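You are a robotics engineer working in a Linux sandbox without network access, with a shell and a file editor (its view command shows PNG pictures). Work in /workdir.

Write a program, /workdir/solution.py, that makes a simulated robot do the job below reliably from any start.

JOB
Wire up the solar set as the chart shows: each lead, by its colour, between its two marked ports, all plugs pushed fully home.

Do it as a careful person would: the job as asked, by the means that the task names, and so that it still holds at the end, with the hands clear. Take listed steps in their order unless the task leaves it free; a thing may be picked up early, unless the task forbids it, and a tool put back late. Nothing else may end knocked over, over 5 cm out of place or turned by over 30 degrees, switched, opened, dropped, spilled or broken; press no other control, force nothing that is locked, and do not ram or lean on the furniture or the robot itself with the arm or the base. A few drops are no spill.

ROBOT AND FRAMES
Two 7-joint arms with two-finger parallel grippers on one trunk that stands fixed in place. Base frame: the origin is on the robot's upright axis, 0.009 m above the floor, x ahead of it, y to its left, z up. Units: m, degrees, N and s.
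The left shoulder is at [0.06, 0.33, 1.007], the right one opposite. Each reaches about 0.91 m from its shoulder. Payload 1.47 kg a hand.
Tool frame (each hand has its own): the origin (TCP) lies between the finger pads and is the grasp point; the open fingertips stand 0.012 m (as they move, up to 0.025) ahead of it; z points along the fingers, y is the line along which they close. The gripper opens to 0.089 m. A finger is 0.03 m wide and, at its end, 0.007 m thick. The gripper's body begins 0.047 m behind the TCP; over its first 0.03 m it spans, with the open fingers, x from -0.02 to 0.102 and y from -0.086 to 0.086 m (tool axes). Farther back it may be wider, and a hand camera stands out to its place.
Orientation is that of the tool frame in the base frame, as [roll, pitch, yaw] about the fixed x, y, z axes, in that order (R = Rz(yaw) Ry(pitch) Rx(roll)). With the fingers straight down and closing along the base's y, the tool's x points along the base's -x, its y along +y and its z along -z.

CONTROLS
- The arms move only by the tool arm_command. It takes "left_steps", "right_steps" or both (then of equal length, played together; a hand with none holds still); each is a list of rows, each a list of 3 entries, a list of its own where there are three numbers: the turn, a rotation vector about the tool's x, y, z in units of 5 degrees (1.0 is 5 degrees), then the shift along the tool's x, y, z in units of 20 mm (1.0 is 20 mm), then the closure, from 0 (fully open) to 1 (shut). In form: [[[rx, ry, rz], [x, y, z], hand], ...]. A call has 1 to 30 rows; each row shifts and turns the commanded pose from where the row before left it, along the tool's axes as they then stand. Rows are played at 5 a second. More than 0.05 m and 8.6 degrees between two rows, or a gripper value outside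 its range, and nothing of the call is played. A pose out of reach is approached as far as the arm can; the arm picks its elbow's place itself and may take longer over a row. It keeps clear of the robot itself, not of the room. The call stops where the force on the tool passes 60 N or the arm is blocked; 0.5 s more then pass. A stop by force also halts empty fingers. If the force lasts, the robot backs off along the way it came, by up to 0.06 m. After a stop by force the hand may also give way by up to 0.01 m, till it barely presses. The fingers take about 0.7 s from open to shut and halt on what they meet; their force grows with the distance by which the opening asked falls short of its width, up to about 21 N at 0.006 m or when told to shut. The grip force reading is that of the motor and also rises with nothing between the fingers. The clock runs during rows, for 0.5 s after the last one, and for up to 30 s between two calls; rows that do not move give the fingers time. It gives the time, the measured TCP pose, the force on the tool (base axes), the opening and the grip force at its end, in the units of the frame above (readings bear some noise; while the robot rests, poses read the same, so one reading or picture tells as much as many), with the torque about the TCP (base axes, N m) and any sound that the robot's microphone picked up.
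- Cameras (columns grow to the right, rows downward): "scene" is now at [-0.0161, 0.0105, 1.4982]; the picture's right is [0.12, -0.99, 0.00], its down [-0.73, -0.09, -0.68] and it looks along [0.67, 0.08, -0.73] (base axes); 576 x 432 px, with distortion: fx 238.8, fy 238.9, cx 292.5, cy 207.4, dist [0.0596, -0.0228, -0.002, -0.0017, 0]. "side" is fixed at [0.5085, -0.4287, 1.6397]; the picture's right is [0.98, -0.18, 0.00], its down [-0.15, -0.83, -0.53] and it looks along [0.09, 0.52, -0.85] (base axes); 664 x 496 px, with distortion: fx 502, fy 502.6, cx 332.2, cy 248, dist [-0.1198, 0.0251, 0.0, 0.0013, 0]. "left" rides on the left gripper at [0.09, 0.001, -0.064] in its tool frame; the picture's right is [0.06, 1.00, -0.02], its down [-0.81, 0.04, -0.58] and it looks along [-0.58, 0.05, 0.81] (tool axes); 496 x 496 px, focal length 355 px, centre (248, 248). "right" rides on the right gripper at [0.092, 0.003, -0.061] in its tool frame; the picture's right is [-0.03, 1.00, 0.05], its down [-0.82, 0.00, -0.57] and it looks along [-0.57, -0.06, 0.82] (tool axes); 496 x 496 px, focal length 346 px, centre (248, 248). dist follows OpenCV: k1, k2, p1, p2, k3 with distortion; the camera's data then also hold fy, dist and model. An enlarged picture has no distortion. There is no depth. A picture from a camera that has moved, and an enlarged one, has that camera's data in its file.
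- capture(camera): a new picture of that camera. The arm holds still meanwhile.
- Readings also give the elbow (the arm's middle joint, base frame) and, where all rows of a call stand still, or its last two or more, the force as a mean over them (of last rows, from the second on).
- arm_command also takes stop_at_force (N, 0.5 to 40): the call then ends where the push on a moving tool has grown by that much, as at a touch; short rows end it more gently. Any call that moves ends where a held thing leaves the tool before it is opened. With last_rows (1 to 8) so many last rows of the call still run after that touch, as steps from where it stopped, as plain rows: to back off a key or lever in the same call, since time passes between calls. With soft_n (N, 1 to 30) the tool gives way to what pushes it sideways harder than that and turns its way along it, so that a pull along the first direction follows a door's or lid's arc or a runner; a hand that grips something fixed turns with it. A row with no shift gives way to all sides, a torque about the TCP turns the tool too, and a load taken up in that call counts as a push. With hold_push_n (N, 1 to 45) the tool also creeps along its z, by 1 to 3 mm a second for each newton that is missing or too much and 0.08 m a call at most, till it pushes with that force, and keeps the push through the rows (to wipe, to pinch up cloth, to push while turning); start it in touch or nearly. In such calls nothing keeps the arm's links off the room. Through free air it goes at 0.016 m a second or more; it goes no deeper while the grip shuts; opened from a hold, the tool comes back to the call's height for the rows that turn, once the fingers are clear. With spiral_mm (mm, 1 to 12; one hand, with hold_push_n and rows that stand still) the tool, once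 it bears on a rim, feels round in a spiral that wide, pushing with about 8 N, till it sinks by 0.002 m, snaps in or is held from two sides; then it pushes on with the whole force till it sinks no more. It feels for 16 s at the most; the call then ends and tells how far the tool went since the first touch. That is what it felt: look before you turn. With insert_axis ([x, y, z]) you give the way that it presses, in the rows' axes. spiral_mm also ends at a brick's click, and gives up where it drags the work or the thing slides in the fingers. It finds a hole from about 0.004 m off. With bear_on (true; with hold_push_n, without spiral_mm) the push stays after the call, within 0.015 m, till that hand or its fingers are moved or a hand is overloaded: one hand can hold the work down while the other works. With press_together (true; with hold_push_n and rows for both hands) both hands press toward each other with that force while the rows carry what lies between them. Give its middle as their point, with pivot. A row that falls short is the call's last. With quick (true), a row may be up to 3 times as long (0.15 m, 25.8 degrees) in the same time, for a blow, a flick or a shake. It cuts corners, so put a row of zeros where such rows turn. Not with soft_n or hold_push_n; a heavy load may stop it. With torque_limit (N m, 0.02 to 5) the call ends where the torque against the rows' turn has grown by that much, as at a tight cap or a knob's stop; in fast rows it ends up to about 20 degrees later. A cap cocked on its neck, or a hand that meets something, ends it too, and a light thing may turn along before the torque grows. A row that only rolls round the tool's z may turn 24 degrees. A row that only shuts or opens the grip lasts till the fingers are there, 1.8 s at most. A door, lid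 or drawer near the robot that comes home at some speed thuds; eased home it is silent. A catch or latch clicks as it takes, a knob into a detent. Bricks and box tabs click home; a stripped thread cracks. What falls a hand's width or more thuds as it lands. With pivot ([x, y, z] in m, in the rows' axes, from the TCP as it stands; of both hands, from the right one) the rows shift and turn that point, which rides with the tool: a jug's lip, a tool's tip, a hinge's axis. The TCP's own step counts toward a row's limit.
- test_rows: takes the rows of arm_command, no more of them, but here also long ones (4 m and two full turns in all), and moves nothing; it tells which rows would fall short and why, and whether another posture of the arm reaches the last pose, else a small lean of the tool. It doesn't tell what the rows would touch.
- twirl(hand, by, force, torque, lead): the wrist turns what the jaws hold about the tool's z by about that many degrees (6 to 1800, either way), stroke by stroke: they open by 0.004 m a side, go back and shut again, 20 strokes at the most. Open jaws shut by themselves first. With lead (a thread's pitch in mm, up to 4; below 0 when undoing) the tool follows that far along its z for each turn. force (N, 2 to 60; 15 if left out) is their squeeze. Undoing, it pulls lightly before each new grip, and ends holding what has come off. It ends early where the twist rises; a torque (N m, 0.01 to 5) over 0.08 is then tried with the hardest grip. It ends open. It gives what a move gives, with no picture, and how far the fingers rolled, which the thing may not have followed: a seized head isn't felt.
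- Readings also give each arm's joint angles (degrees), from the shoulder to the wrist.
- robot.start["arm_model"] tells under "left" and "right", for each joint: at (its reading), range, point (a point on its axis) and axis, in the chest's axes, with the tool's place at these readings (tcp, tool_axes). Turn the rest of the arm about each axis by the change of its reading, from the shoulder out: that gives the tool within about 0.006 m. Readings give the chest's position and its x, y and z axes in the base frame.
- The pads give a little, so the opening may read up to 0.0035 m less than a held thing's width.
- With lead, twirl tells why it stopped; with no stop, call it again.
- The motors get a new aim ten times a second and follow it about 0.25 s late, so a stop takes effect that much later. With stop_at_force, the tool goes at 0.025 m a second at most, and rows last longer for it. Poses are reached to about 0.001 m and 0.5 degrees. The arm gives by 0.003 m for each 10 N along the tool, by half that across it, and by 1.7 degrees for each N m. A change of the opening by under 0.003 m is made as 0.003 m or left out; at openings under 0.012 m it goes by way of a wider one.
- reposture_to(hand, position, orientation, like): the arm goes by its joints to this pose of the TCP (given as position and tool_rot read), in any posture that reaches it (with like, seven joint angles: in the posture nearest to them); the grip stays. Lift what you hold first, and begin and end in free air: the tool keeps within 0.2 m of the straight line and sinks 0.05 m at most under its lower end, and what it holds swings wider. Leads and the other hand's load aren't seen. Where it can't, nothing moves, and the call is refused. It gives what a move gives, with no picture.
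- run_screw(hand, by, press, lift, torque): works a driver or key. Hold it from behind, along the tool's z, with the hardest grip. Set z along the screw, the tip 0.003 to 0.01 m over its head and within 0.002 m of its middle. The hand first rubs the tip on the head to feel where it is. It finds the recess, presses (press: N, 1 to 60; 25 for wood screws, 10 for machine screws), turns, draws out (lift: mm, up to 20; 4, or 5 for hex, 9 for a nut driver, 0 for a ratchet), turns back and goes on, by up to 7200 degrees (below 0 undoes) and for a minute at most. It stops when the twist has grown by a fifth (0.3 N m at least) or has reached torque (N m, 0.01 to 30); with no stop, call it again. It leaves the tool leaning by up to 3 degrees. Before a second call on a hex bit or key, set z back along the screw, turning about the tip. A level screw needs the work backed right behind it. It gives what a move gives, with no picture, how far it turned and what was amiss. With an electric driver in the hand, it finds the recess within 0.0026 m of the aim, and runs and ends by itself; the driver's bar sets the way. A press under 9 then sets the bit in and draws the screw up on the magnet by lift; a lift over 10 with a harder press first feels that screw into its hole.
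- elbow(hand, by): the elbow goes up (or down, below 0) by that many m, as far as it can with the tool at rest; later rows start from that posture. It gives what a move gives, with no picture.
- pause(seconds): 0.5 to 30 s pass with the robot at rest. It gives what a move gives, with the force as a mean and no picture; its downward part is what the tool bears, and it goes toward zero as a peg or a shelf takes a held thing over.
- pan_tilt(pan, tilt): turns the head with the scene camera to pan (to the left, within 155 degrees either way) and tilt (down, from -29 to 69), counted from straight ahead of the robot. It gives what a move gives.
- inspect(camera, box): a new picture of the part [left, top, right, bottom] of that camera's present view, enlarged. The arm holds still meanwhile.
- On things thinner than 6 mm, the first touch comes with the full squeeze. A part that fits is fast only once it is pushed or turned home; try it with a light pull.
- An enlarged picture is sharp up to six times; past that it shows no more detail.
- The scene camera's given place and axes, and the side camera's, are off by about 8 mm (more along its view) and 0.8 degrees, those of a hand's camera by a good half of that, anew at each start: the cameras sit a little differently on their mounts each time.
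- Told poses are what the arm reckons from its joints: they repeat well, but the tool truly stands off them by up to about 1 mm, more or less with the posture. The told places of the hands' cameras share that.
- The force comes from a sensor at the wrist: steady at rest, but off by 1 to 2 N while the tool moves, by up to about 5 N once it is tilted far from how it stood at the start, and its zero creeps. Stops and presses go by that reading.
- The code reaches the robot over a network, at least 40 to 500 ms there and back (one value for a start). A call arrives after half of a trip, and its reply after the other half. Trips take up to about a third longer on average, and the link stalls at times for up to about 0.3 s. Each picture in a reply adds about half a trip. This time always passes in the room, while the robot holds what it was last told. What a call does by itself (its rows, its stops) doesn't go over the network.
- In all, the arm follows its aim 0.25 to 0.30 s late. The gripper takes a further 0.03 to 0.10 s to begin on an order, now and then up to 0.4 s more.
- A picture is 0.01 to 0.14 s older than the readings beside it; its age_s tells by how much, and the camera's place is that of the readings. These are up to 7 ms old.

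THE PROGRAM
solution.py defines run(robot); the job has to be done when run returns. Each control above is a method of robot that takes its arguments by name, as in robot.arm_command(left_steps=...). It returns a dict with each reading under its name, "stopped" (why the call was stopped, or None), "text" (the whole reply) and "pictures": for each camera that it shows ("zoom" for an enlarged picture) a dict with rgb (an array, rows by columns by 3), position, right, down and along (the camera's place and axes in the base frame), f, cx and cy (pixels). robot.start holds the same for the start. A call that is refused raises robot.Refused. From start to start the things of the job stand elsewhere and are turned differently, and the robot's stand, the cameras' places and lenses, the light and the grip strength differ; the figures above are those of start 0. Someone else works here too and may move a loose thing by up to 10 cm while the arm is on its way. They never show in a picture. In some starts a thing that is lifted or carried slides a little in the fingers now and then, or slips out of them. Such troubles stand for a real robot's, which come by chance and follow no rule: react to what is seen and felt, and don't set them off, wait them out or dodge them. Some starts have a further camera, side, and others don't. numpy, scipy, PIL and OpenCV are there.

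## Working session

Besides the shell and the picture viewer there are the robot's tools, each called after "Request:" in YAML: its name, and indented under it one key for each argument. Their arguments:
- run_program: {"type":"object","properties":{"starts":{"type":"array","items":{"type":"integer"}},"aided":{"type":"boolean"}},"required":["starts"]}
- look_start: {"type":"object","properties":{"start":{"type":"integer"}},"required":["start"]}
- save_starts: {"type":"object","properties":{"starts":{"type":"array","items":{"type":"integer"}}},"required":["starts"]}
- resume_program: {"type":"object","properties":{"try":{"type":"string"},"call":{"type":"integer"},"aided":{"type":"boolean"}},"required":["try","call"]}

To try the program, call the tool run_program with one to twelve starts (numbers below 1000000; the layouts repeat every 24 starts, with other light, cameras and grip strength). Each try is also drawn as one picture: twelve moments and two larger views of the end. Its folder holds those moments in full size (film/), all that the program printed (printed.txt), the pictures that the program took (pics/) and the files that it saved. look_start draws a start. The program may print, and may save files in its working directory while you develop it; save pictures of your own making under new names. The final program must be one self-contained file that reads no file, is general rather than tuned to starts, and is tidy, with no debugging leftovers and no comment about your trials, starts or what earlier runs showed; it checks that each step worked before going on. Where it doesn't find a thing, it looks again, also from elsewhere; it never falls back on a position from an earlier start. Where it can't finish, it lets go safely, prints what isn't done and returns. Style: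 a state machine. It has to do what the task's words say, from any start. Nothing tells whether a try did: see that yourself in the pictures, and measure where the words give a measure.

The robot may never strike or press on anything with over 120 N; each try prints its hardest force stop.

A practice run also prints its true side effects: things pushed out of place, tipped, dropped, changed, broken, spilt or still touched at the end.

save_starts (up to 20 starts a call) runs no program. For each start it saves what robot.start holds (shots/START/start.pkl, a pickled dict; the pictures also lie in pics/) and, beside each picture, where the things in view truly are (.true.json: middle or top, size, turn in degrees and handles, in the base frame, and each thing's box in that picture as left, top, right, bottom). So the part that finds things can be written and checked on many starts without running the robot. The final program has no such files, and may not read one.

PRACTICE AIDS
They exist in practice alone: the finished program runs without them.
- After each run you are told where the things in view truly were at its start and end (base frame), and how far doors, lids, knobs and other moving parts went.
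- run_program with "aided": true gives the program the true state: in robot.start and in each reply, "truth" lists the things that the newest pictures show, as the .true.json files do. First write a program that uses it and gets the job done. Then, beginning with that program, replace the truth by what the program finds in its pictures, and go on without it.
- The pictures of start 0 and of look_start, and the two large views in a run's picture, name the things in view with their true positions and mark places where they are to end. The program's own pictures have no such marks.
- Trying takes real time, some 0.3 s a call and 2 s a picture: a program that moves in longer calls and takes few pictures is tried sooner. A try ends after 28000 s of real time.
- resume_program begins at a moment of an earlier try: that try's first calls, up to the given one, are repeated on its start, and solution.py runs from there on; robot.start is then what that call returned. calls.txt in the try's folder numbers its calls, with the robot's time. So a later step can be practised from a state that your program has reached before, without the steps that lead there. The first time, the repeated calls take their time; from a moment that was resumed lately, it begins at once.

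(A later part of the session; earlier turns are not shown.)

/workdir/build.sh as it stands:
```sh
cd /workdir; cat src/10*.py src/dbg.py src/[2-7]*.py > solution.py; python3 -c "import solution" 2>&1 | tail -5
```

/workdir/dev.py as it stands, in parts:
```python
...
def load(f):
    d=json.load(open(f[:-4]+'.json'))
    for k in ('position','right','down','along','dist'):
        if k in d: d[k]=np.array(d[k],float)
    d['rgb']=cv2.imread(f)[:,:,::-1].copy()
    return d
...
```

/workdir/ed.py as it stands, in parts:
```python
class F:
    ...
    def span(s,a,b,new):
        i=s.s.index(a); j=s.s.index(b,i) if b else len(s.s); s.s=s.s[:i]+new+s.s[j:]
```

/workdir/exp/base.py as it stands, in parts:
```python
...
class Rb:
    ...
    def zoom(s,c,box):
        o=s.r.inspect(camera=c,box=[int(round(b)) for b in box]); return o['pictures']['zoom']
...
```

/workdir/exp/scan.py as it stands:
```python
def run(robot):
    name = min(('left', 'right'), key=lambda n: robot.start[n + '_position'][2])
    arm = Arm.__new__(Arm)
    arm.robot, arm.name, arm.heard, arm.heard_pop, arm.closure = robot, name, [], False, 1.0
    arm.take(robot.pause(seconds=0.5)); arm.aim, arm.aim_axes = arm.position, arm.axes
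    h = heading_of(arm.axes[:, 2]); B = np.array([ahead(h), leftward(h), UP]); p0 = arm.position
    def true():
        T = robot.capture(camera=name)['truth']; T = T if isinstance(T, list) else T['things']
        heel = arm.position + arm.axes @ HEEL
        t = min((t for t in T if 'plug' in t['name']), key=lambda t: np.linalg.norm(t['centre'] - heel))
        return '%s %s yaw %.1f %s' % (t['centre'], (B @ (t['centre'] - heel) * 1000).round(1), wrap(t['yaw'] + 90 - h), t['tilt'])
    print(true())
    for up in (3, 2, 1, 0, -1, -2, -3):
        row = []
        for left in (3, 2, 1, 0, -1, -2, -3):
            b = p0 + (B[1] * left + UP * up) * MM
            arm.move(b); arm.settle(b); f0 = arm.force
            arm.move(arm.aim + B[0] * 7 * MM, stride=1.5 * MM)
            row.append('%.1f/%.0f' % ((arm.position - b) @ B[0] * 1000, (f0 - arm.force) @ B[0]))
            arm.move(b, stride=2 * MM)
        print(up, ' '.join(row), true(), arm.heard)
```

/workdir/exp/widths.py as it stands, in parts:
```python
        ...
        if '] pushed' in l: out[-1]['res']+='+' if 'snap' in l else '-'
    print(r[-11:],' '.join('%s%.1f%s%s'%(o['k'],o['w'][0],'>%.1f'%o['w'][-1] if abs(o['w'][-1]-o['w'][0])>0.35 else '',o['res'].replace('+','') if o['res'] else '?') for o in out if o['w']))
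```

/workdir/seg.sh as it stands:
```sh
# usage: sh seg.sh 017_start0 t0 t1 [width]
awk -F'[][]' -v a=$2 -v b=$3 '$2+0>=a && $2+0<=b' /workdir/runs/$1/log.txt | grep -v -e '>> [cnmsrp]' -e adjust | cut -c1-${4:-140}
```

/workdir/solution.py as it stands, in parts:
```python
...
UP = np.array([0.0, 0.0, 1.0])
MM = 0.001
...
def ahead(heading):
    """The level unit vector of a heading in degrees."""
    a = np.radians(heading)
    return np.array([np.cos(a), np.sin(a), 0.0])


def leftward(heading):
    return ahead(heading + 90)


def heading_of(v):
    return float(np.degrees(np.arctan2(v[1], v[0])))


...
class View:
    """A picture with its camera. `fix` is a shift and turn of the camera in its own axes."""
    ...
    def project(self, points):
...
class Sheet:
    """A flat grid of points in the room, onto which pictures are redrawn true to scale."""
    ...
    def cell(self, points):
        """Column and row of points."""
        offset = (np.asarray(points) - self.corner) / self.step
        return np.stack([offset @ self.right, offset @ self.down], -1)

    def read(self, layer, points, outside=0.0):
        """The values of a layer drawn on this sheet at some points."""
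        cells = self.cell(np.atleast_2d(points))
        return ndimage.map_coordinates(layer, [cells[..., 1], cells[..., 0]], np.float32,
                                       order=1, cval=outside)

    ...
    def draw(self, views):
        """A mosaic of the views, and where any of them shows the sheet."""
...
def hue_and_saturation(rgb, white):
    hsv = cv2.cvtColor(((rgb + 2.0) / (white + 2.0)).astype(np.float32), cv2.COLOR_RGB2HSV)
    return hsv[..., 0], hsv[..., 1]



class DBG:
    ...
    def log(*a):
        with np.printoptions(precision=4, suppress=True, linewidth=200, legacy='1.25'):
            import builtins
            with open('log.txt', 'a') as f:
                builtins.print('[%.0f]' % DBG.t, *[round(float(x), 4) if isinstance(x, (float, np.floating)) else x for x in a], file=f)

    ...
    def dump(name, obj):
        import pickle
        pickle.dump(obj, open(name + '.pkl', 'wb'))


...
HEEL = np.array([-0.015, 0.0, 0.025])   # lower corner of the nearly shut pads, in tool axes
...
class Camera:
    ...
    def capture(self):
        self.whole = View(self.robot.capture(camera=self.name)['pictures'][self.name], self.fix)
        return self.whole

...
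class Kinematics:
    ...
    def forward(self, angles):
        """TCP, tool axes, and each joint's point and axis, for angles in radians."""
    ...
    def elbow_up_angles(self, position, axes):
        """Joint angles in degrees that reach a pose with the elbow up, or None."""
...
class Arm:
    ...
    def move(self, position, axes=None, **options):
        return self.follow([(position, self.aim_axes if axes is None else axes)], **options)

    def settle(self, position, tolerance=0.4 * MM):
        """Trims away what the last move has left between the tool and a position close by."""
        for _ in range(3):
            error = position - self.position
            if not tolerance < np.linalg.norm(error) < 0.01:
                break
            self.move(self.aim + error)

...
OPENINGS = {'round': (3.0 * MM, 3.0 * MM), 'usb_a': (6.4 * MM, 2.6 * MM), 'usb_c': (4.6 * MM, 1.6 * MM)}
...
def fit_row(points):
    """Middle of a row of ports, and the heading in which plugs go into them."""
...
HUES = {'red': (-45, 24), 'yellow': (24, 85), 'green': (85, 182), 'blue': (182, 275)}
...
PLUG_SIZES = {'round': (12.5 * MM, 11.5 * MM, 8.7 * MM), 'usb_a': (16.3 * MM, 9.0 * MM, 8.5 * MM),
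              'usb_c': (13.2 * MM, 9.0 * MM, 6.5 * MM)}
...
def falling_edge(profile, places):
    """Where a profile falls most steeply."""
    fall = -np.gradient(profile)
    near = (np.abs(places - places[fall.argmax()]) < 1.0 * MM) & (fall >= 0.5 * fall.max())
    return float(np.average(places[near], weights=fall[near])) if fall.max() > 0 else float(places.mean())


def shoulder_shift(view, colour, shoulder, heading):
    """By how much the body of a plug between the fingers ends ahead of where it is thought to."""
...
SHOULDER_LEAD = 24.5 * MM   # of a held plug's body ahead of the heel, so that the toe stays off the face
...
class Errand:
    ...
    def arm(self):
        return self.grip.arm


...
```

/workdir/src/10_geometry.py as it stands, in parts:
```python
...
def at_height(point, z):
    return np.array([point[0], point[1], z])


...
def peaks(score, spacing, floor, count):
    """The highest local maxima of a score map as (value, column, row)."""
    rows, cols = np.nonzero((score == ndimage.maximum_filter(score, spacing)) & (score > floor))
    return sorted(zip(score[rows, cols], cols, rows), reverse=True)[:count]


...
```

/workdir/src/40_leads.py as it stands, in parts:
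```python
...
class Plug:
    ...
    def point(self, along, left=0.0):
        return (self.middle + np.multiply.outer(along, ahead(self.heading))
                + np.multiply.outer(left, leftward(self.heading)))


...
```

View /tmp/m.png

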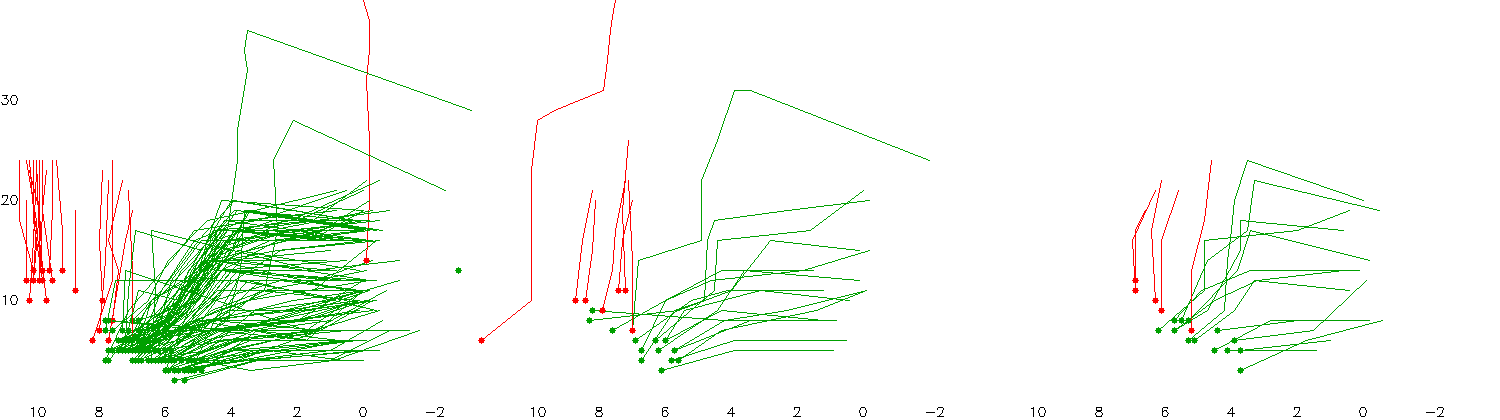

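```bash
cd /workdir && sed -i 's/for up in (3, 2, 1, 0, -1, -2, -3)/for up in (0, -1, -2, -3, -4, 1, 2)/; s/for left in (3, 2, 1, 0, -1, -2, -3)/for left in (2, 1, 0, -1, -2, -3, -4)/; s/B\[0\] \* 7 \* MM/B[0] * 6.5 * MM/' exp/scan.py && sh build.sh; cat exp/scan.py >> solution.py
```

```text
(no output)
```

Request:
resume_program:
  try: "021_start44"
  call: 1056
  aided: true

```text
start 44: the program ran to its end; ended at 2025 s after 279 calls; force stops 0; side effects: black lead b is still touched; picture: runs/027_start44/film.png
truly, at the start (base frame, m): yellow lead middle [0.577, 0.388, 0.747]; yellow plug middle [0.588, 0.532, 0.749], turned -4.0 degrees; yellow plug middle [0.565, 0.255, 0.75], turned -169.0 degrees; red lead middle [0.618, 0.421, 0.744]; red plug middle [0.668, 0.548, 0.747], turned -23.0 degrees; red plug middle [0.644, 0.287, 0.747], turned -154.0 degrees; blue lead middle [0.624, 0.052, 0.744]; blue plug middle [0.602, 0.315, 0.747], turned 44.0 degrees; blue plug middle [0.703, -0.208, 0.747], turned -148.0 degrees; green lead middle [0.568, -0.019, 0.744]; green plug middle [0.576, 0.169, 0.747], turned -44.0 degrees; green plug middle [0.573, -0.218, 0.747], turned 167.0 degrees; black lead middle [0.684, 0.007, 0.745]; black plug middle [0.635, 0.141, 0.746], turned 56.0 degrees; black plug middle [0.722, -0.137, 0.746], turned -166.0 degrees
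truly, at the end (base frame, m): yellow lead middle [0.618, 0.468, 0.771]; yellow plug middle [0.683, 0.54, 0.781], turned -84.0 degrees; yellow plug middle [0.69, 0.4, 0.781], turned -86.0 degrees; red lead middle [0.624, 0.295, 0.768]; red plug middle [0.698, 0.34, 0.78], turned -85.0 degrees; red plug middle [0.706, 0.248, 0.781], turned -86.0 degrees; blue lead middle [0.6, 0.019, 0.746]; blue plug middle [0.581, 0.294, 0.747], turned 4.0 degrees; blue plug middle [0.717, -0.231, 0.747], turned -137.0 degrees; green lead middle [0.555, -0.022, 0.744]; green plug middle [0.576, 0.17, 0.747], turned -41.0 degrees; green plug middle [0.574, -0.222, 0.747], turned -180.0 degrees; black lead middle [0.64, 0.054, 0.752]; black plug middle [0.703, 0.162, 0.746], turned -42.0 degrees; black plug middle [0.707, -0.011, 0.789], turned -85.0 degrees
[0.715, -0.003, 0.784] [13.2 -0.6  3.2] yaw -0.8 90
0 0.8/13 0.5/12 1.1/13 1.1/11 1.5/13 1.8/12 2.3/12 [0.713, -0.007, 0.788] [11.1  0.4  7.2] yaw 0.2 106 []
-1 2.3/10 2.3/10 2.4/10 2.7/10 2.5/10 2.7/10 2.8/9 [0.713, -0.009, 0.788] [11.9 -0.3  7.9] yaw 0.2 108 []
-2 2.9/10 2.7/8 2.7/8 2.7/8 2.8/7 2.9/9 2.9/8 [0.711, -0.009, 0.786] [11.4 -0.2  7.3] yaw 0.2 109 []
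-3 2.9/8 3.1/7 2.7/10 2.9/8 3.0/9 3.0/8 3.0/8 [0.709, -0.009, 0.785] [11.1 -0.   7.9] yaw 0.2 110 []
-4 3.1/10 3.2/8 3.1/10 3.1/8 2.9/8 3.2/8 3.1/8 [0.708, -0.009, 0.784] [11.  -0.5  8.2] yaw 0.2 110 []
1 3.1/8 3.4/8 3.3/8 3.1/6 3.2/7 3.4/8 3.4/8 [0.708, -0.01, 0.788] [12.  -0.2  7.7] yaw 0.2 111 []
2 3.1/8 3.3/8 3.5/8 3.6/4 3.3/6 3.3/8 3.4/8 [0.707, -0.01, 0.789] [11.5  0.4  7.5] yaw 0.2 112 []
```

```bash
cd /workdir && ls runs/027_start44; head -c 900 runs/027_start44/log.txt; sed -n 1052,1070p runs/027_start44/calls.txt; head -12 runs/027_start44/calls.txt; ls runs/027_start44/pics | tail -18 | tr '\n' ' '
```

```text
calls.txt
film
film.png
pics
printed.txt
solution.py
1052 1621.9 s arm_command
1053 1628.4 s arm_command
1054 1629.8 s pause
1055 1630.3 s inspect
1056 1633.2 s arm_command
1057 1634.6 s pause
1058 1635.0 s capture
1059 1636.3 s arm_command
1060 1637.4 s arm_command
1061 1638.5 s arm_command
1062 1639.6 s arm_command
1063 1641.6 s arm_command
1064 1643.2 s arm_command
1065 1644.3 s arm_command
1066 1645.5 s arm_command
1067 1646.6 s arm_command
1068 1647.8 s arm_command
1069 1649.7 s arm_command
1070 1651.4 s arm_command
1 4.2 s reposture_to
2 8.2 s reposture_to
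3 8.6 s capture
4 9.2 s inspect
5 9.8 s inspect
6 10.4 s inspect
7 10.9 s inspect
8 13.2 s capture
9 13.8 s inspect
10 17.4 s reposture_to
11 17.8 s test_rows
12 19.6 s arm_command
1127_left.json 1127_left.png 1171_left.json 1171_left.png 1210_left.json 1210_left.png 1251_left.json 1251_left.png 1291_left.json 1291_left.png 1329_left.json 1329_left.png 1367_left.json 1367_left.png 1408_left.json 1408_left.png head: cannot open 'runs/027_start44/log.txt' for reading: No such file or directory
```

```bash
cd /workdir && python3 - <<E
import cv2,numpy as np
ims=[cv2.resize(cv2.imread('runs/027_start44/pics/%s_left.png'%n)[60:300,140:360],None,fx=2,fy=2,interpolation=cv2.INTER_CUBIC) for n in (1127,1171,1408)]
cv2.imwrite('/tmp/m.png',np.hstack(ims))
E
```

```text
(no output)
```

View /tmp/m.png

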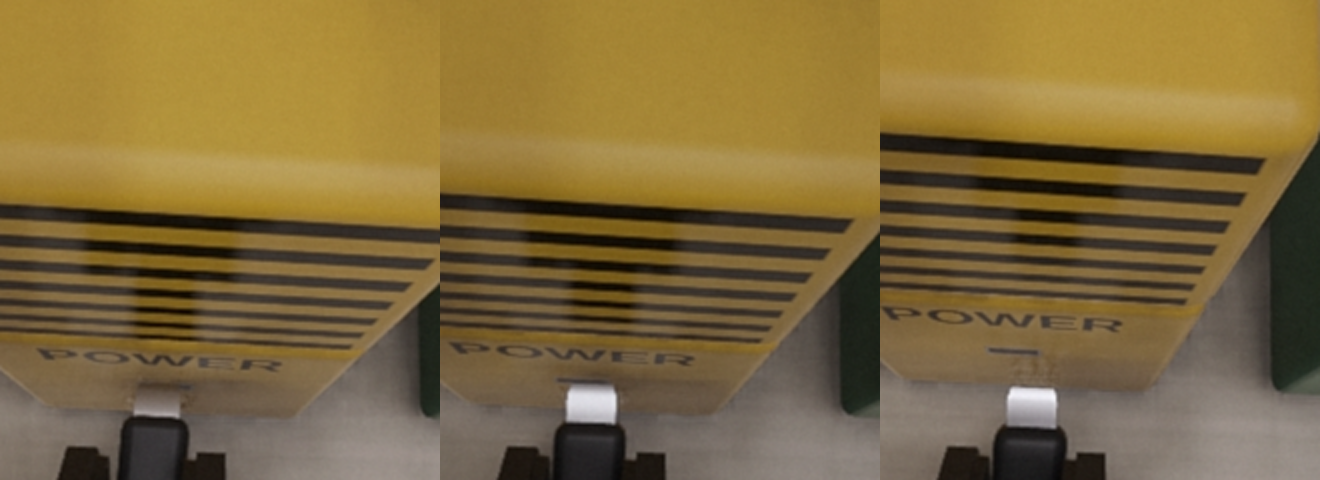

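```bash
cd /workdir && python3 - <<'E'
s=open('exp/scan.py').read()
s=s[:s.index("    for up in")]+'''    p0 = p0 - B[0] * 2.4 * MM - B[1] * 1.3 * MM
    arm.move(arm.aim - B[0] * 3 * MM)
    print(arm.position)
    for left, up in ((0, 0), (0, -1), (0, 1), (0, -2), (0, 2), (1, 0), (-1, 0), (0, -3), (0, 3), (2, 0), (-2, 0)):
        b = p0 + (B[1] * left + UP * up) * MM
        arm.settle(b, 0.2 * MM); f0 = arm.force; a = arm.aim; row = []
        for d in (5, 1.5, 1.5):
            arm.move(arm.aim + B[0] * d * MM, stride=1.5 * MM)
            row.append('%s %s' % ((B @ (arm.position - b) * 1000).round(1), (B @ (f0 - arm.force)).round()))
        arm.move(a, stride=2 * MM)
        print(left, up, ' '.join(row), true()[22:], arm.heard)
'''
open('exp/scan.py','w').write(s)
E
sh build.sh; cat exp/scan.py >> solution.py
```

```text
(no output)
```

Request:
resume_program:
  try: "021_start44"
  call: 1056
  aided: true

```text
start 44: the program ran to its end; ended at 1743 s after 91 calls; force stops 0; side effects: black lead b is still touched; picture: runs/028_start44/film.png
truly, at the start (base frame, m): yellow lead middle [0.577, 0.388, 0.747]; yellow plug middle [0.588, 0.532, 0.749], turned -4.0 degrees; yellow plug middle [0.565, 0.255, 0.75], turned -169.0 degrees; red lead middle [0.618, 0.421, 0.744]; red plug middle [0.668, 0.548, 0.747], turned -23.0 degrees; red plug middle [0.644, 0.287, 0.747], turned -154.0 degrees; blue lead middle [0.624, 0.052, 0.744]; blue plug middle [0.602, 0.315, 0.747], turned 44.0 degrees; blue plug middle [0.703, -0.208, 0.747], turned -148.0 degrees; green lead middle [0.568, -0.019, 0.744]; green plug middle [0.576, 0.169, 0.747], turned -44.0 degrees; green plug middle [0.573, -0.218, 0.747], turned 167.0 degrees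; black lead middle [0.684, 0.007, 0.745]; black plug middle [0.635, 0.141, 0.746], turned 56.0 degrees; black plug middle [0.722, -0.137, 0.746], turned -166.0 degrees
truly, at the end (base frame, m): yellow lead middle [0.618, 0.468, 0.771]; yellow plug middle [0.683, 0.54, 0.781], turned -84.0 degrees; yellow plug middle [0.69, 0.4, 0.781], turned -86.0 degrees; red lead middle [0.624, 0.295, 0.768]; red plug middle [0.698, 0.34, 0.78], turned -85.0 degrees; red plug middle [0.706, 0.248, 0.781], turned -86.0 degrees; blue lead middle [0.6, 0.019, 0.746]; blue plug middle [0.581, 0.294, 0.747], turned 4.0 degrees; blue plug middle [0.717, -0.231, 0.747], turned -137.0 degrees; green lead middle [0.555, -0.022, 0.744]; green plug middle [0.576, 0.17, 0.747], turned -41.0 degrees; green plug middle [0.574, -0.222, 0.747], turned -180.0 degrees; black lead middle [0.642, 0.054, 0.752]; black plug middle [0.703, 0.161, 0.746], turned -41.0 degrees; black plug middle [0.713, -0.007, 0.787], turned -85.0 degrees
[0.715, -0.003, 0.784] [13.2 -0.6  3.2] yaw -0.8 90
[ 0.6923 -0.0045  0.8088]
0 0 [ 4.3 -0.6 -0.1] [ 3. -0. -1.] [ 5.  -0.4 -0.3] [ 4. -0. -1.] [ 5.8 -0.5 -0.3] [ 7. -1. -2.]  [13.  -0.7  3.5] yaw -0.8 88 []
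0 -1 [ 4.4 -0.6 -0.2] [ 3.  0. -1.] [ 5.5 -0.6 -0.3] [ 5. -0. -1.] [ 6.7 -0.8 -0.1] [ 5. -1. -1.]  [13.5 -0.2  3.5] yaw -0.8 90 []
0 1 [ 2.5 -0.5  0.6] [ 7. -1. -2.] [ 2.9 -0.4  0.2] [12. -3. -3.] [ 3.  -0.5  0. ] [14. -3. -3.]  [12.5 -0.3  3.5] yaw 0.2 92 []
0 -2 [ 4.1 -0.   0. ] [ 2.  0. -0.] [5.2 0.1 0. ] [ 4.  0. -0.] [ 6.4 -0.   0.1] [ 5.  0. -0.]  [13.5 -0.8  4. ] yaw -1.8 90 []
0 2 [ 2.6 -0.8  0.4] [ 7. -1. -2.] [ 2.7 -1.3  0.3] [ 9. -1. -2.] [ 2.7 -1.3 -0.2] [11. -1. -2.]  [12.9  0.2  4.1] yaw 0.2 92 []
1 0 [2.7 0.5 0.4] [ 6. -2. -2.] [2.8 0.3 0.1] [11. -3. -3.] [ 3.  -0.  -1.2] [12. -3. -2.]  [12.6  0.   4.3] yaw 0.2 95 []
-1 0 [2.7 0.6 0.5] [ 8. -2. -2.] [2.8 0.6 0.4] [10. -2. -2.] [ 3.4  0.5 -1. ] [13. -2. -2.]  [12.2 -0.4  5.7] yaw 0.2 98 []
0 -3 [ 2.8  0.5 -0.2] [ 5. -1. -2.] [ 2.9  0.4 -0.4] [10. -2. -2.] [ 3.4  0.4 -1. ] [12. -3. -2.]  [12.2 -0.3  5.4] yaw 0.2 100 []
0 3 [ 3.4 -0.9  0.5] [ 6. -1. -2.] [ 3.4 -1.   0.4] [ 8. -2. -2.] [ 3.8 -1.1 -0.6] [11. -2. -2.]  [12.7  0.1  6.7] yaw 0.2 102 []
2 0 [ 3.7 -0.3  0.3] [ 5. -1. -1.] [ 3.7 -0.4  0.2] [ 7. -2. -2.] [ 3.9 -0.4 -0.5] [11. -2. -2.]  [12.1 -0.   7.3] yaw 0.2 104 []
-2 0 [ 4.1 -0.3 -0.8] [ 2. -0.  1.] [ 4.1 -0.3 -0.8] [ 8. -1. -1.] [ 4.2 -0.5 -1. ] [10. -2. -2.]  [12.  -0.2  6.6] yaw 0.2 104 []
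```

Request:
save_starts:
  starts: [29,36,38,39,43,44,45,46,47]

```text
shots/29: start.pkl, pics/000_scene.true.json, pics/000_right.true.json, pics/000_left.true.json, pics/000_side.true.json
shots/36: start.pkl, pics/000_scene.true.json, pics/000_right.true.json, pics/000_left.true.json, pics/000_side.true.json
shots/38: start.pkl, pics/000_scene.true.json, pics/000_right.true.json, pics/000_left.true.json, pics/000_side.true.json
shots/39: start.pkl, pics/000_scene.true.json, pics/000_right.true.json, pics/000_left.true.json, pics/000_side.true.json
shots/43: start.pkl, pics/000_scene.true.json, pics/000_right.true.json, pics/000_left.true.json, pics/000_side.true.json
shots/44: start.pkl, pics/000_scene.true.json, pics/000_right.true.json, pics/000_left.true.json, pics/000_side.true.json
shots/45: start.pkl, pics/000_scene.true.json, pics/000_right.true.json, pics/000_left.true.json, pics/000_side.true.json
shots/46: start.pkl, pics/000_scene.true.json, pics/000_right.true.json, pics/000_left.true.json, pics/000_side.true.json
shots/47: start.pkl, pics/000_scene.true.json, pics/000_right.true.json, pics/000_left.true.json, pics/000_side.true.json
```

```bash
cd /workdir && sh build.sh; cat dev.py | head -30; cat runs/021_start44/pics/1057_zoom.json | head -c 500; cat ed.py
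```

```text
import json,cv2,numpy as np
def load(f):
    d=json.load(open(f[:-4]+'.json'))
    for k in ('position','right','down','along','dist'):
        if k in d: d[k]=np.array(d[k],float)
    d['rgb']=cv2.imread(f)[:,:,::-1].copy()
    return d
def ray(p,uv):
    d=p['along']+p['right']*(uv[0]-p['cx'])/p['f']+p['down']*(uv[1]-p['cy'])/p['f']
    return p['position'],d/np.linalg.norm(d)
def tri(rs):
    A=sum(np.eye(3)-np.outer(d,d) for o,d in rs); b=sum((np.eye(3)-np.outer(d,d))@o for o,d in rs)
    return np.linalg.solve(A,b)
{"position": [0.609, -0.1069, 0.9714], "right": [-0.9385, -0.3426, 0.0433], "down": [-0.3439, 0.9158, -0.2073], "along": [0.0314, -0.2095, -0.9773], "f": 789.8, "cx": 305.6, "cy": 94.0, "age_s": 0.046}class F:
    def __init__(s,n):
        import glob; s.p=glob.glob('/workdir/src/%s*.py'%n)[0]; s.s=open(s.p).read()
    def __enter__(s): return s
    def __exit__(s,*a):
        if a[0] is None: open(s.p,'w').write(s.s)
    def r(s,a,b):
        assert s.s.count(a)==1,(s.s.count(a),a[:70]); s.s=s.s.replace(a,b)
    def span(s,a,b,new):
        i=s.s.index(a); j=s.s.index(b,i) if b else len(s.s); s.s=s.s[:i]+new+s.s[j:]
```

```bash
cd /workdir && cat > exp/held.py <<'E'
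import sys,re,glob,json,pickle; sys.path.insert(0,'/workdir')
from solution import *; from dev import load
data=[]
for r in sorted(glob.glob('runs/02[01]_*')):
    n=r.split('start')[1]; S=pickle.load(open(f'shots/{n}/start.pkl','rb'))
    M={}
    for a in ('left','right'):
        R=Rotation.from_euler('xyz',S[a+'_tool_rot'],degrees=True).as_matrix(); v=View(S['pictures'][a])
        M[a]=(R.T@(v.told_origin-S[a+'_position']),R.T@v.told_axes)
    ev=[];fix={}
    for l in open(r+'/log.txt'):
        m=re.search(r'adjust (\w+) \[(.*?)\]',l)
        if m: fix[m[1]]=np.array(m[2].split(),float)/1000
        m=re.search(r">> take_plug \('(.*?)', '(\w+)'",l)
        if m: cur=('usb_a' if 'USB' in m[1] else 'usb_c' if 'RADIO' in m[1] else 'round',m[2]); k=0
        if '>> carry' in l: k=1
        m=re.search(r'\[(\d+)\] hold (\S+) (\S+)',l)
        if m: ev.append(dict(run=n,t=int(m[1]),kind=cur[0],arm=cur[1],fix=fix[cur[1]],width=float(m[3]),carried=k==1,res='')); k=0
        if '] pushed' in l and not ev[-1]['res']: ev[-1]['res']='+' if 'snap' in l else '-'
    i=0
    for f in sorted(glob.glob(r+'/pics/*zoom.json'),key=lambda f:int(f.split('/')[-1].split('_')[0])):
        if i>=len(ev): break
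        d=json.load(open(f)); d['rgb']=np.zeros((496,496,3),np.uint8); e=ev[i]
        if not os.path.exists(f[:-4]+'png') if (os:=__import__('os')) else 0: continue
        v=View(d,e['fix']); o,A=M[e['arm']]; R=v.told_axes@A.T; p=v.told_origin-R@o
        if abs(R[2,2]+0.707)>0.05 or abs(R[2,1])>0.05: continue
        sh=p+R@HEEL+ahead(heading_of(R[:,2]))*SHOULDER_LEAD+UP*0.005
        if np.linalg.norm(v.project(sh)-248)<75 and abs(v.focal[0]*0.05/np.linalg.norm(sh-v.origin)-496)<45:
            e.update(file=f[:-4]+'png',p=p,R=R); data.append(e); i+=1
    print(n,len(ev),i,len(glob.glob(r+'/pics/*zoom.json')))
pickle.dump(data,open('/tmp/held.pkl','wb'))
E
python3 exp/held.py 2>&1 | tail -12; python3 -c "
import cv2; print(cv2.imread('runs/021_start44/pics/1057_zoom.png').shape)"
```

```text
25 24 24 257
29 18 18 266
36 23 23 216
38 26 26 269
39 254 254 765
43 50 50 199
44 111 111 399
45 23 23 229
46 31 31 215
47 23 23 198
(496, 496, 3)
```

```bash
cd /workdir && python3 - <<'E'
from ed import F
with F('40') as f:
    f.span("def shoulder_shift","class TopView",'''def shoulder_shift(view, colour, shoulder, heading):
    """By how much the body of a plug between the fingers ends ahead of where it is thought to."""
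    sheet = Sheet(shoulder + UP * 2 * MM, ahead(heading), leftward(heading), 24 * MM, 6 * MM, 0.15 * MM)
    strip = ndimage.gaussian_filter1d(sheet.draw([view])[0].mean(0), 2, axis=0) + 5
    if colour == 'black':
        profile = -np.log(strip.mean(-1))
    else:
        tint = np.log(strip) - np.log(strip).mean(-1, keepdims=True)
        profile = tint @ np.cos(np.radians(np.mean(HUES[colour]) - np.array([0, 120, 240])))
    return falling_edge(profile, (sheet.points[0] - shoulder) @ ahead(heading))


def tip_shift(view, kind, shoulder, heading):
    """By how much the tip of a plug between the fingers lies left of where it is thought to."""
    sheet = Sheet(shoulder + ahead(heading) * 2.8 * MM, leftward(heading), ahead(heading), 24 * MM, 4 * MM, 0.1 * MM)
    light = np.log(cv2.GaussianBlur(sheet.draw([view])[0], (0, 0), 1.5, sigmaY=3) + 10)
    edges = np.linalg.norm(np.gradient(light, axis=1), axis=-1).mean(0)
    middle, half = len(edges) // 2, (OPENINGS[kind][0] - 0.35 * MM) / sheet.step
    return sheet.step * max((edges[middle + shift - reach] * edges[middle + shift + reach], shift)
                            for shift in range(-45, 46) for reach in range(int(0.8 * half), int(1.15 * half)))[1]


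''')
E
sh build.sh; cat > exp/held2.py <<'E'
import sys,pickle; sys.path.insert(0,'/workdir')
from solution import *; from dev import load
D=[e for e in pickle.load(open('/tmp/held.pkl','rb')) if e['carried']]
tiles=[];out={}
for e in D:
    v=View(load(e['file']),e['fix']); R=e['R']; h=heading_of(R[:,2])
    sh=e['p']+R@HEEL+ahead(h)*SHOULDER_LEAD+UP*(PLUG_SIZES[e['kind']][1]/2-0.0005)
    col='black'
    if e['kind']=='round':
        c=v.rgb[tuple(np.int32(v.project(sh-ahead(h)*0.008)[::-1]))].astype(np.float32)
        hue=hue_and_saturation(c[None,None],np.ones(3)*255)[0][0,0]; col=next((k for k,(a,b) in HUES.items() if (hue-a)%360<b-a),'red')
    sh=sh+ahead(h)*shoulder_shift(v,col,sh,h)
    s=tip_shift(v,e['kind'],sh,h)
    out.setdefault((e['run'],e['arm'][0]),[]).append('%s%.1f%s'%(e['kind'][-1].replace('d',''),s*1000,'!' if e['res']=='-' else ''))
    S=Sheet(sh,-leftward(h),-ahead(h),0.024,0.022,0.0002); im=np.uint8(S.draw([v])[0]).copy()
    c=int(round(S.cell(sh+leftward(h)*s)[0])); cv2.line(im,(c,0),(c,110),(255,0,255),1)
    cv2.putText(im,e['run']+e['res'],(0,12),0,0.45,(255,255,0))
    if not (e['run']=='39' and e['res']=='-' and e['width']<0.0125): tiles.append(im)
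for k in sorted(out): print(k,' '.join(out[k]))
tiles+=[tiles[0]*0]*(-len(tiles)%14)
cv2.imwrite('/tmp/m.png',np.vstack([np.hstack(tiles[i:i+14]) for i in range(0,len(tiles),14)])[...,::-1])
E
python3 exp/held2.py 2>&1 | tail -22
```

```text
('25', 'l') -0.9 -0.3 -0.5 -1.1
('25', 'r') c0.1 a0.2 0.7 0.1 0.0 0.6
('29', 'r') a0.3 c0.0 0.1 0.2 -0.3 0.2 0.1 0.2 -0.1
('36', 'l') -1.1! 0.1 -0.2 -0.9
('36', 'r') c0.5 a0.9 0.9 0.7 1.1 0.8
('38', 'l') c0.4 -0.1 0.4 0.7 0.6 0.6 a0.0 0.5
('38', 'r') -0.2 -1.2
('39', 'l') -0.5 -0.5 a0.1 c-0.1 -0.2 -0.1 0.5 -0.9
('39', 'r') a-4.3! -1.1 -2.8! 1.2! 1.1! 1.2! 1.2! 1.3! 1.5! 1.6! 1.7! 1.5! 1.7! 1.2! 1.5! 1.4! 1.5!
('43', 'l') a0.7 c0.5! c0.5 -0.1 0.5! 3.8! 0.5 0.3 0.9 -0.1 3.8 1.4
('44', 'l') 1.8 a2.7! a2.8! a2.7 2.6 2.2 2.6 c2.6! c2.6! c2.6! c2.4! 2.3 2.6
('44', 'r') a1.3! a0.6! c0.1 -0.1 -0.2
('45', 'l') -0.2! -0.3 -0.8 -0.4 -0.3
('45', 'r') c0.2 a0.4 0.4 0.3 0.2
('46', 'r') 0.2 0.2 0.6 -1.2 a4.3! c-0.2 -0.3 0.5 0.2 0.5
('47', 'l') 0.1 -0.1 0.3 -0.1
('47', 'r') a0.8 c-0.2 -0.2 0.4 -0.2 0.4
```

View /tmp/m.png

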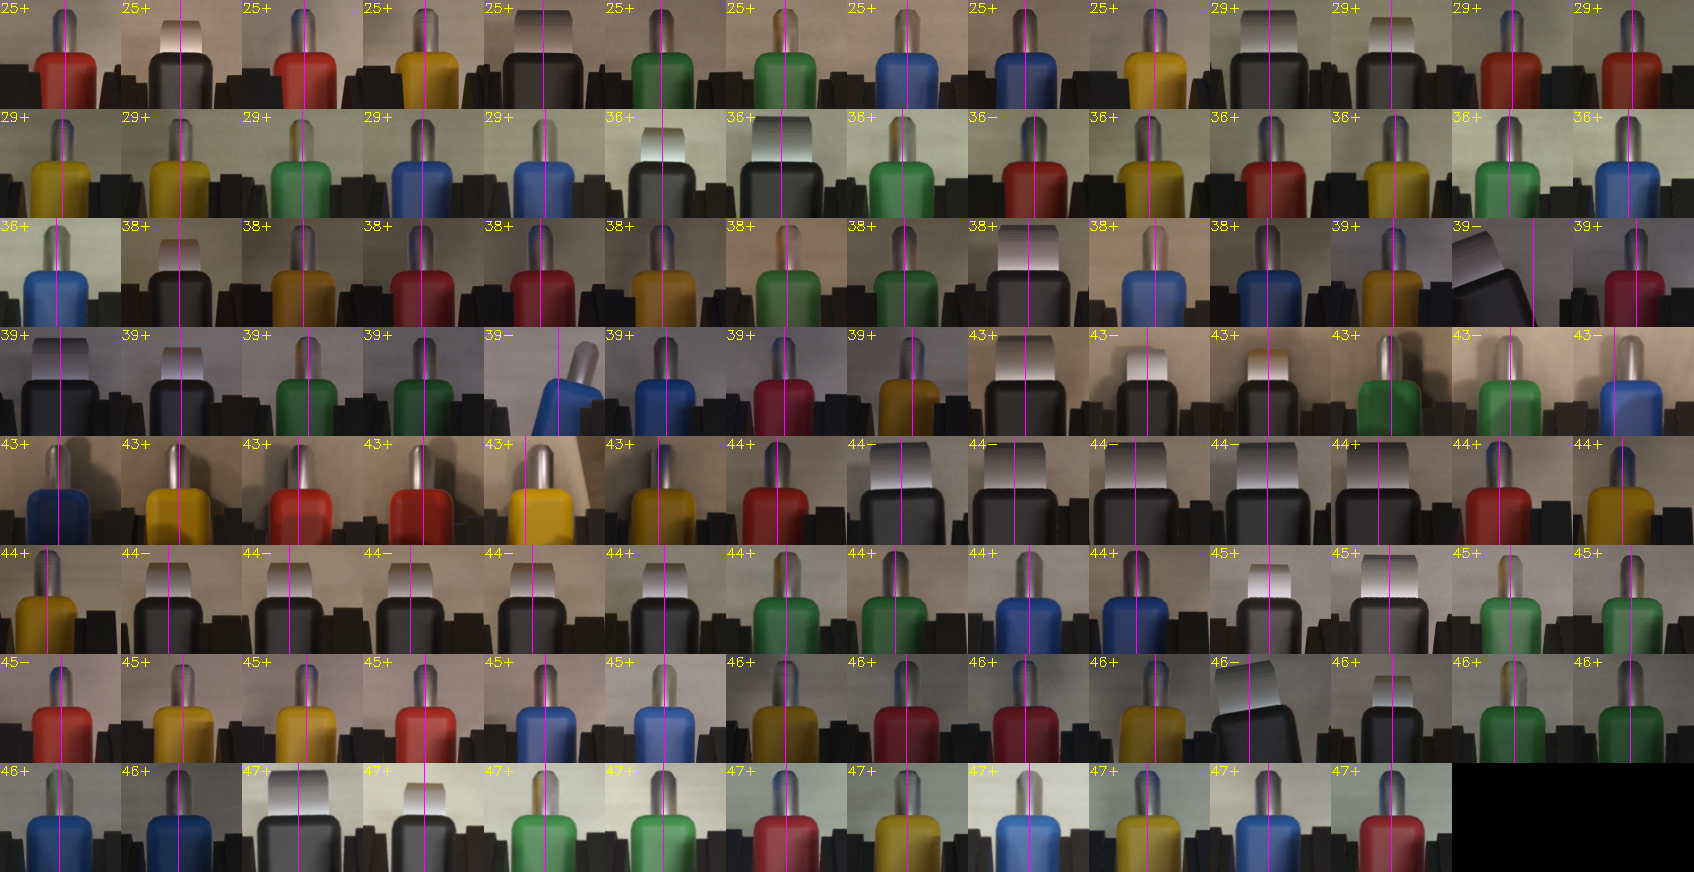

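```bash
cd /workdir && python3 - <<'E'
from ed import F
with F('40') as f:
    f.span("def shoulder_shift","class TopView",'''def held_shoulder(view, colour, width, guess, heading):
    """The middle of the body's front of a plug between the fingers, and by how many degrees it sits askew."""
    sheet = Sheet(guess + UP * 2 * MM, ahead(heading), leftward(heading), 30 * MM, 32 * MM, 0.15 * MM)
    light = np.log(cv2.GaussianBlur(sheet.draw([view])[0], (0, 0), 2) + 5)
    if colour == 'black':
        ink = -light.mean(-1)
    else:
        ink = light @ np.cos(np.radians(np.mean(HUES[colour]) - np.array([0, 120, 240])))
    fall = -np.array(np.gradient(ink)[::-1])
    fall /= np.sqrt(np.hypot(*fall) + 1e-3)
    corner, flat = 2.2 * MM, width / 2 - 2.2 * MM
    outline = [(0, left) for left in np.linspace(-flat, flat, 9)]
    outline += [(side * angle, side * flat) for side in (1, -1) for angle in (20, 40, 60, 80)]
    fits = []
    for skew in range(-24, 25, 2):
        score = 0
        for angle, left in outline:
            outward = ahead(skew + angle)[:2]
            cell = np.int32(np.round(((leftward(skew) * left - ahead(skew) * corner)[:2] + outward * corner) / sheet.step))
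            score = score + np.roll(np.tensordot(outward, fall, 1), -cell, (1, 0))
        fits.append((*peaks(score, 9, -np.inf, 1)[0], skew))
    _, col, row, skew = max(fits)
    return at_height(sheet.point(col, row), guess[2]), skew


''')
s=open('exp/held2.py').read()
s=s.replace("sh=sh+ahead(h)*shoulder_shift(v,col,sh,h)\n    s=tip_shift(v,e['kind'],sh,h)","q,k=held_shoulder(v,col,e['width'],sh,h); s=(q-sh)@leftward(h); e['al']=(q-sh)@ahead(h)*1000; sh=q-leftward(h)*s")
s=s.replace("'!' if e['res']=='-' else '')","('/%d'%k if k else '')+('!' if e['res']=='-' else '')+('(%.0f)'%e['al'] if abs(e['al'])>2.5 else ''))")
open('exp/held2.py','w').write(s)
E
sh build.sh; time python3 exp/held2.py 2>&1 | tail -22
```

```text
('25', 'l') -0.9/-2 -0.2/2 -0.4/2 -1.2/-2
('25', 'r') c-0.0/-2 a0.3 0.8/2 0.0/-2 -0.0/-2 0.8/2
('29', 'r') a0.1 c0.0 0.1 0.1 -0.1 0.1 0.2 0.2 -0.0
('36', 'l') -1.4/-2! 0.0/2 -0.3/2 -0.9
('36', 'r') c0.6 a0.9 1.1 0.9 1.1 0.9
('38', 'l') c0.4 -0.2 0.3 0.5 0.4 0.4 a0.2 0.5
('38', 'r') -0.6 -1.1(3)
('39', 'l') -0.4/-2 -0.6/-2 a0.0 c-0.1 -0.5/-2 -0.2/-2 0.5/2 -0.8/-2
('39', 'r') a7.6/18! -1.2/-2 -7.8/-16! 0.7/-2! 0.4/-2! 0.6/-2! 0.6/-2! 0.8/-2! 0.9/-2! 0.9/-2! 1.0/-2! 0.9/-2! 1.1/-2! 0.6/-2! 0.9! 0.7/-2! 2.7/2!
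('43', 'l') a0.6 c0.6/-2! c0.9 0.5/2 0.4/-2! 0.3/-2! 0.5/2 0.7/2 0.2/-2 0.4/2 0.9/2 0.3/-2
('44', 'l') 1.9/-2 a2.5! a2.6! a2.6 2.7 2.3/-2 2.7 c2.5! c2.5! c2.6! c2.4! 2.4 2.6
('44', 'r') a1.3/2! a0.5! c0.2 0.0 -0.1/-2
('45', 'l') -0.2/2! -0.2/2 -0.9/-2 -0.6/-2 -0.2/2
('45', 'r') c0.3/-2 a0.6 0.3/-2 0.1/-2 0.2/-2
('46', 'r') 0.3/2 0.1/2 0.6/2 -0.9/-2 a4.9/10! c-0.2 -0.3/-2 0.6/2 0.0/-2 0.4/2
('47', 'l') -0.0 -0.2 0.5/2 -0.1
('47', 'r') a0.8/2 c-0.3/-2 0.0 0.3 -0.0 0.3
real	0m8.934s
user	0m8.691s
sys	0m0.447s
```

```bash
cd /workdir && sh seg.sh 021_start46 470 545 | cut -c1-330 | grep -v choose | head -14; grep -n -E ' 5(0[5-9]|1[0-9]|2[0-2])\.' runs/021_start46/calls.txt | cut -d: -f2 | tr '\n' ';'; grep -h -o "\['[^]]*leant[^]]*\]" runs/0*/log.txt | cut -c1-100 | sort | uniq -c | sort -rn | head
```

```text
[472] push [-19.1   6.6   2.3] ['heard: snap']
[474] pushed 0.2097 ['heard: snap']
[482] gap CHARGE CONTROLLER SOLAR True 137.0 -1.1779 True
[488] pic 27
[505] >> take_plug ('HOUSE BATTERY USB', 'right')
[515] MSG right ['the right wrist leant on something, up to 29 N'] [ 0.4264 -0.4596  0.7794] [-0.2  0.3  0. ] 0.0297
[516] MSG right ['the right forearm leant on something, up to 28 N'] [ 0.426  -0.4601  0.7785] [-0.2  0.2 -0.5] 0.0297
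[517] MSG right ['the right forearm leant on something, up to 24 N'] [ 0.4256 -0.4606  0.7774] [-0.9 -0.1 -1. ] 0.0297
[518] MSG right ['the right forearm leant on something, up to 26 N'] [ 0.4247 -0.4611  0.7771] [ 0.   0.3 -0.2] 0.0297
[521] MSG right ['the right forearm leant on something, up to 72 N', 'hardest press of base, trunk or arm so far: 66 N', 'stopped in row 8 (
[521] touch 21.2894 0.7541 [-0.3  0.4  0. ] True
[521] SETBACK the fingers did not come down on the table
[522] MSG right ['hardest press of base, trunk or arm so far: 66 N'] [ 0.4202 -0.4606  0.7823] [-0.2  0.3 -0.1] 0.0297
[526] MSG right ['hardest press of base, trunk or arm so far: 66 N'] [ 0.4061 -0.4625  0.8623] [-0.2  0.6 -0.2] 0.0297
410 505.4 s pause;411 505.5 s inspect;412 505.8 s test_rows;413 508.9 s arm_command;414 510.0 s pause;415 510.1 s inspect;416 511.5 s arm_command;417 511.6 s test_rows;418 513.2 s arm_command;419 515.2 s arm_command;420 516.1 s arm_command;421 516.9 s arm_command;422 517.8 s arm_command;423 520.7 s arm_command;424 521.6 s arm_command;      1 ['the right wrist leant on something, up to 29 N']
      1 ['the right forearm leant on something, up to 72 N', 'hardest press of base, trunk or arm so far: 66
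      1 ['the right forearm leant on something, up to 28 N']
      1 ['the right forearm leant on something, up to 26 N']
      1 ['the right forearm leant on something, up to 24 N']
```

```bash
cd /workdir && cat > exp/see.py <<'E'


def run(robot):
    for k in ('right_position', 'right_tool_rot', 'right_joint angles', 'right_elbow'): print(robot.start[k])
    ims = []
    for c in ('scene', 'side'):
        try: ims.append(cv2.resize(np.asarray(robot.capture(camera=c)['pictures'][c]['rgb']), (640, 480)))
        except Exception: pass
    cv2.imwrite('peek.png', np.hstack(ims)[..., ::-1])
E
sh build.sh; cat exp/see.py >> solution.py
```

```text
(no output)
```

Request:
resume_program:
  try: "021_start46"
  call: 419

```text
start 46: the program ran to its end; ended at 518 s after 2 calls; force stops 0; side effects: none; picture: runs/030_start46/film.png
truly, at the start (base frame, m): yellow lead middle [0.616, -0.176, 0.736]; yellow plug middle [0.727, -0.103, 0.739], turned -41.0 degrees; yellow plug middle [0.551, -0.294, 0.739], turned 166.0 degrees; red lead middle [0.646, -0.23, 0.736]; red plug middle [0.759, -0.185, 0.74], turned -72.0 degrees; red plug middle [0.577, -0.345, 0.739], turned 158.0 degrees; blue lead middle [0.422, -0.339, 0.736]; blue plug middle [0.596, -0.112, 0.739], turned -38.0 degrees; blue plug middle [0.235, -0.555, 0.739], turned 140.0 degrees; green lead middle [0.363, -0.553, 0.737]; green plug middle [0.459, -0.385, 0.739], turned 0.0 degrees; green plug middle [0.219, -0.688, 0.739], turned 113.0 degrees; black lead middle [0.378, -0.574, 0.736]; black plug middle [0.435, -0.445, 0.737], turned -25.0 degrees; black plug middle [0.328, -0.692, 0.737], turned 126.0 degrees
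truly, at the end (base frame, m): yellow lead middle [0.68, -0.134, 0.761]; yellow plug middle [0.777, -0.13, 0.773], turned -129.0 degrees; yellow plug middle [0.689, -0.238, 0.773], turned -132.0 degrees; red lead middle [0.575, -0.262, 0.768]; red plug middle [0.652, -0.286, 0.773], turned -128.0 degrees; red plug middle [0.594, -0.358, 0.773], turned -130.0 degrees; blue lead middle [0.421, -0.338, 0.736]; blue plug middle [0.581, -0.102, 0.739], turned -31.0 degrees; blue plug middle [0.236, -0.555, 0.739], turned 140.0 degrees; green lead middle [0.388, -0.468, 0.736]; green plug middle [0.505, -0.304, 0.739], turned -28.0 degrees; green plug middle [0.274, -0.631, 0.739], turned 127.0 degrees; black lead middle [0.378, -0.574, 0.736]; black plug middle [0.435, -0.445, 0.737], turned -25.0 degrees; black plug middle [0.328, -0.691, 0.737], turned 125.0 degrees
[0.4254, -0.4603, 0.7783]
[179.9, -45.1, 54.8]
[95.8, -50.2, -138.1, 113.9, -160.4, -39.6, 58.0]
[0.12, -0.5751, 1.165]
```

View /workdir/runs/029_start46/peek.png

```text
The path /workdir/runs/029_start46/peek.png does not exist. Please provide a valid path.
```

View /workdir/runs/030_start46/peek.png

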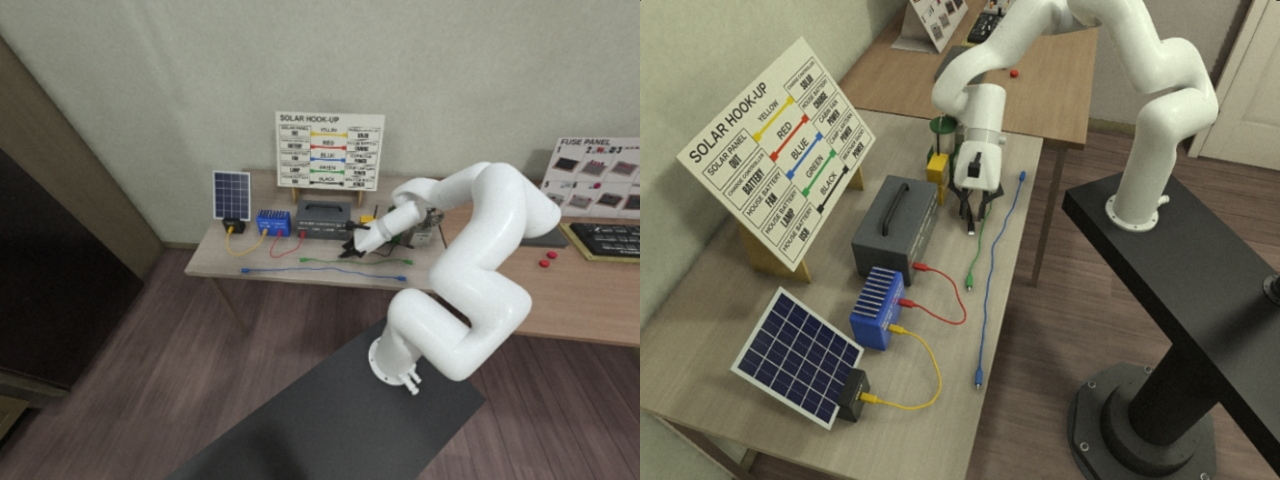

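```bash
cd /workdir && python3 - <<'E' 2>&1 | tail -20
import pickle
from solution import *
np.set_printoptions(precision=3,suppress=True)
S=pickle.load(open('shots/46/start.pkl','rb')); K=Kinematics(S,'right')
d=pickle.load(open('runs/021_start46/ports.pkl','rb')); P=np.array([p[2] for p in d['ports']]); m,h=fit_row(P)
row=lambda p: np.stack([(p-m)@leftward(h),(m-p)@ahead(h),p[...,2]-0.733],-1)
print(row(P)[:,0])
t,R,pts,_=K.forward(np.radians([95.8, -50.2, -138.1, 113.9, -160.4, -39.6, 58.0]))
print(row(t)); print(np.hstack([row(pts),(pts-t)@R])[2:])
a=K.elbow_up_angles(t,R); print(a); print(row(K.forward(np.radians(a))[2])[2:])
E
```

```text
[ 0.377  0.237  0.178  0.085  0.033 -0.018 -0.07  -0.167 -0.267 -0.377]
[-0.1    0.081  0.045]
[[-0.388  0.289  0.461  0.102 -0.225 -0.488]
 [-0.381  0.247  0.431  0.083 -0.182 -0.464]
 [-0.3    0.004  0.191 -0.04   0.065 -0.247]
 [-0.3    0.004  0.191 -0.04   0.065 -0.247]
 [-0.206  0.074  0.151 -0.     0.    -0.15 ]]
[ -22.458   14.825  -17.319  141.164   67.613   55.21  -150.094]
[[-0.206  0.375  0.557]
 [-0.208  0.324  0.544]
 [-0.231  0.111  0.266]
 [-0.231  0.111  0.266]
 [-0.206  0.074  0.151]]
```

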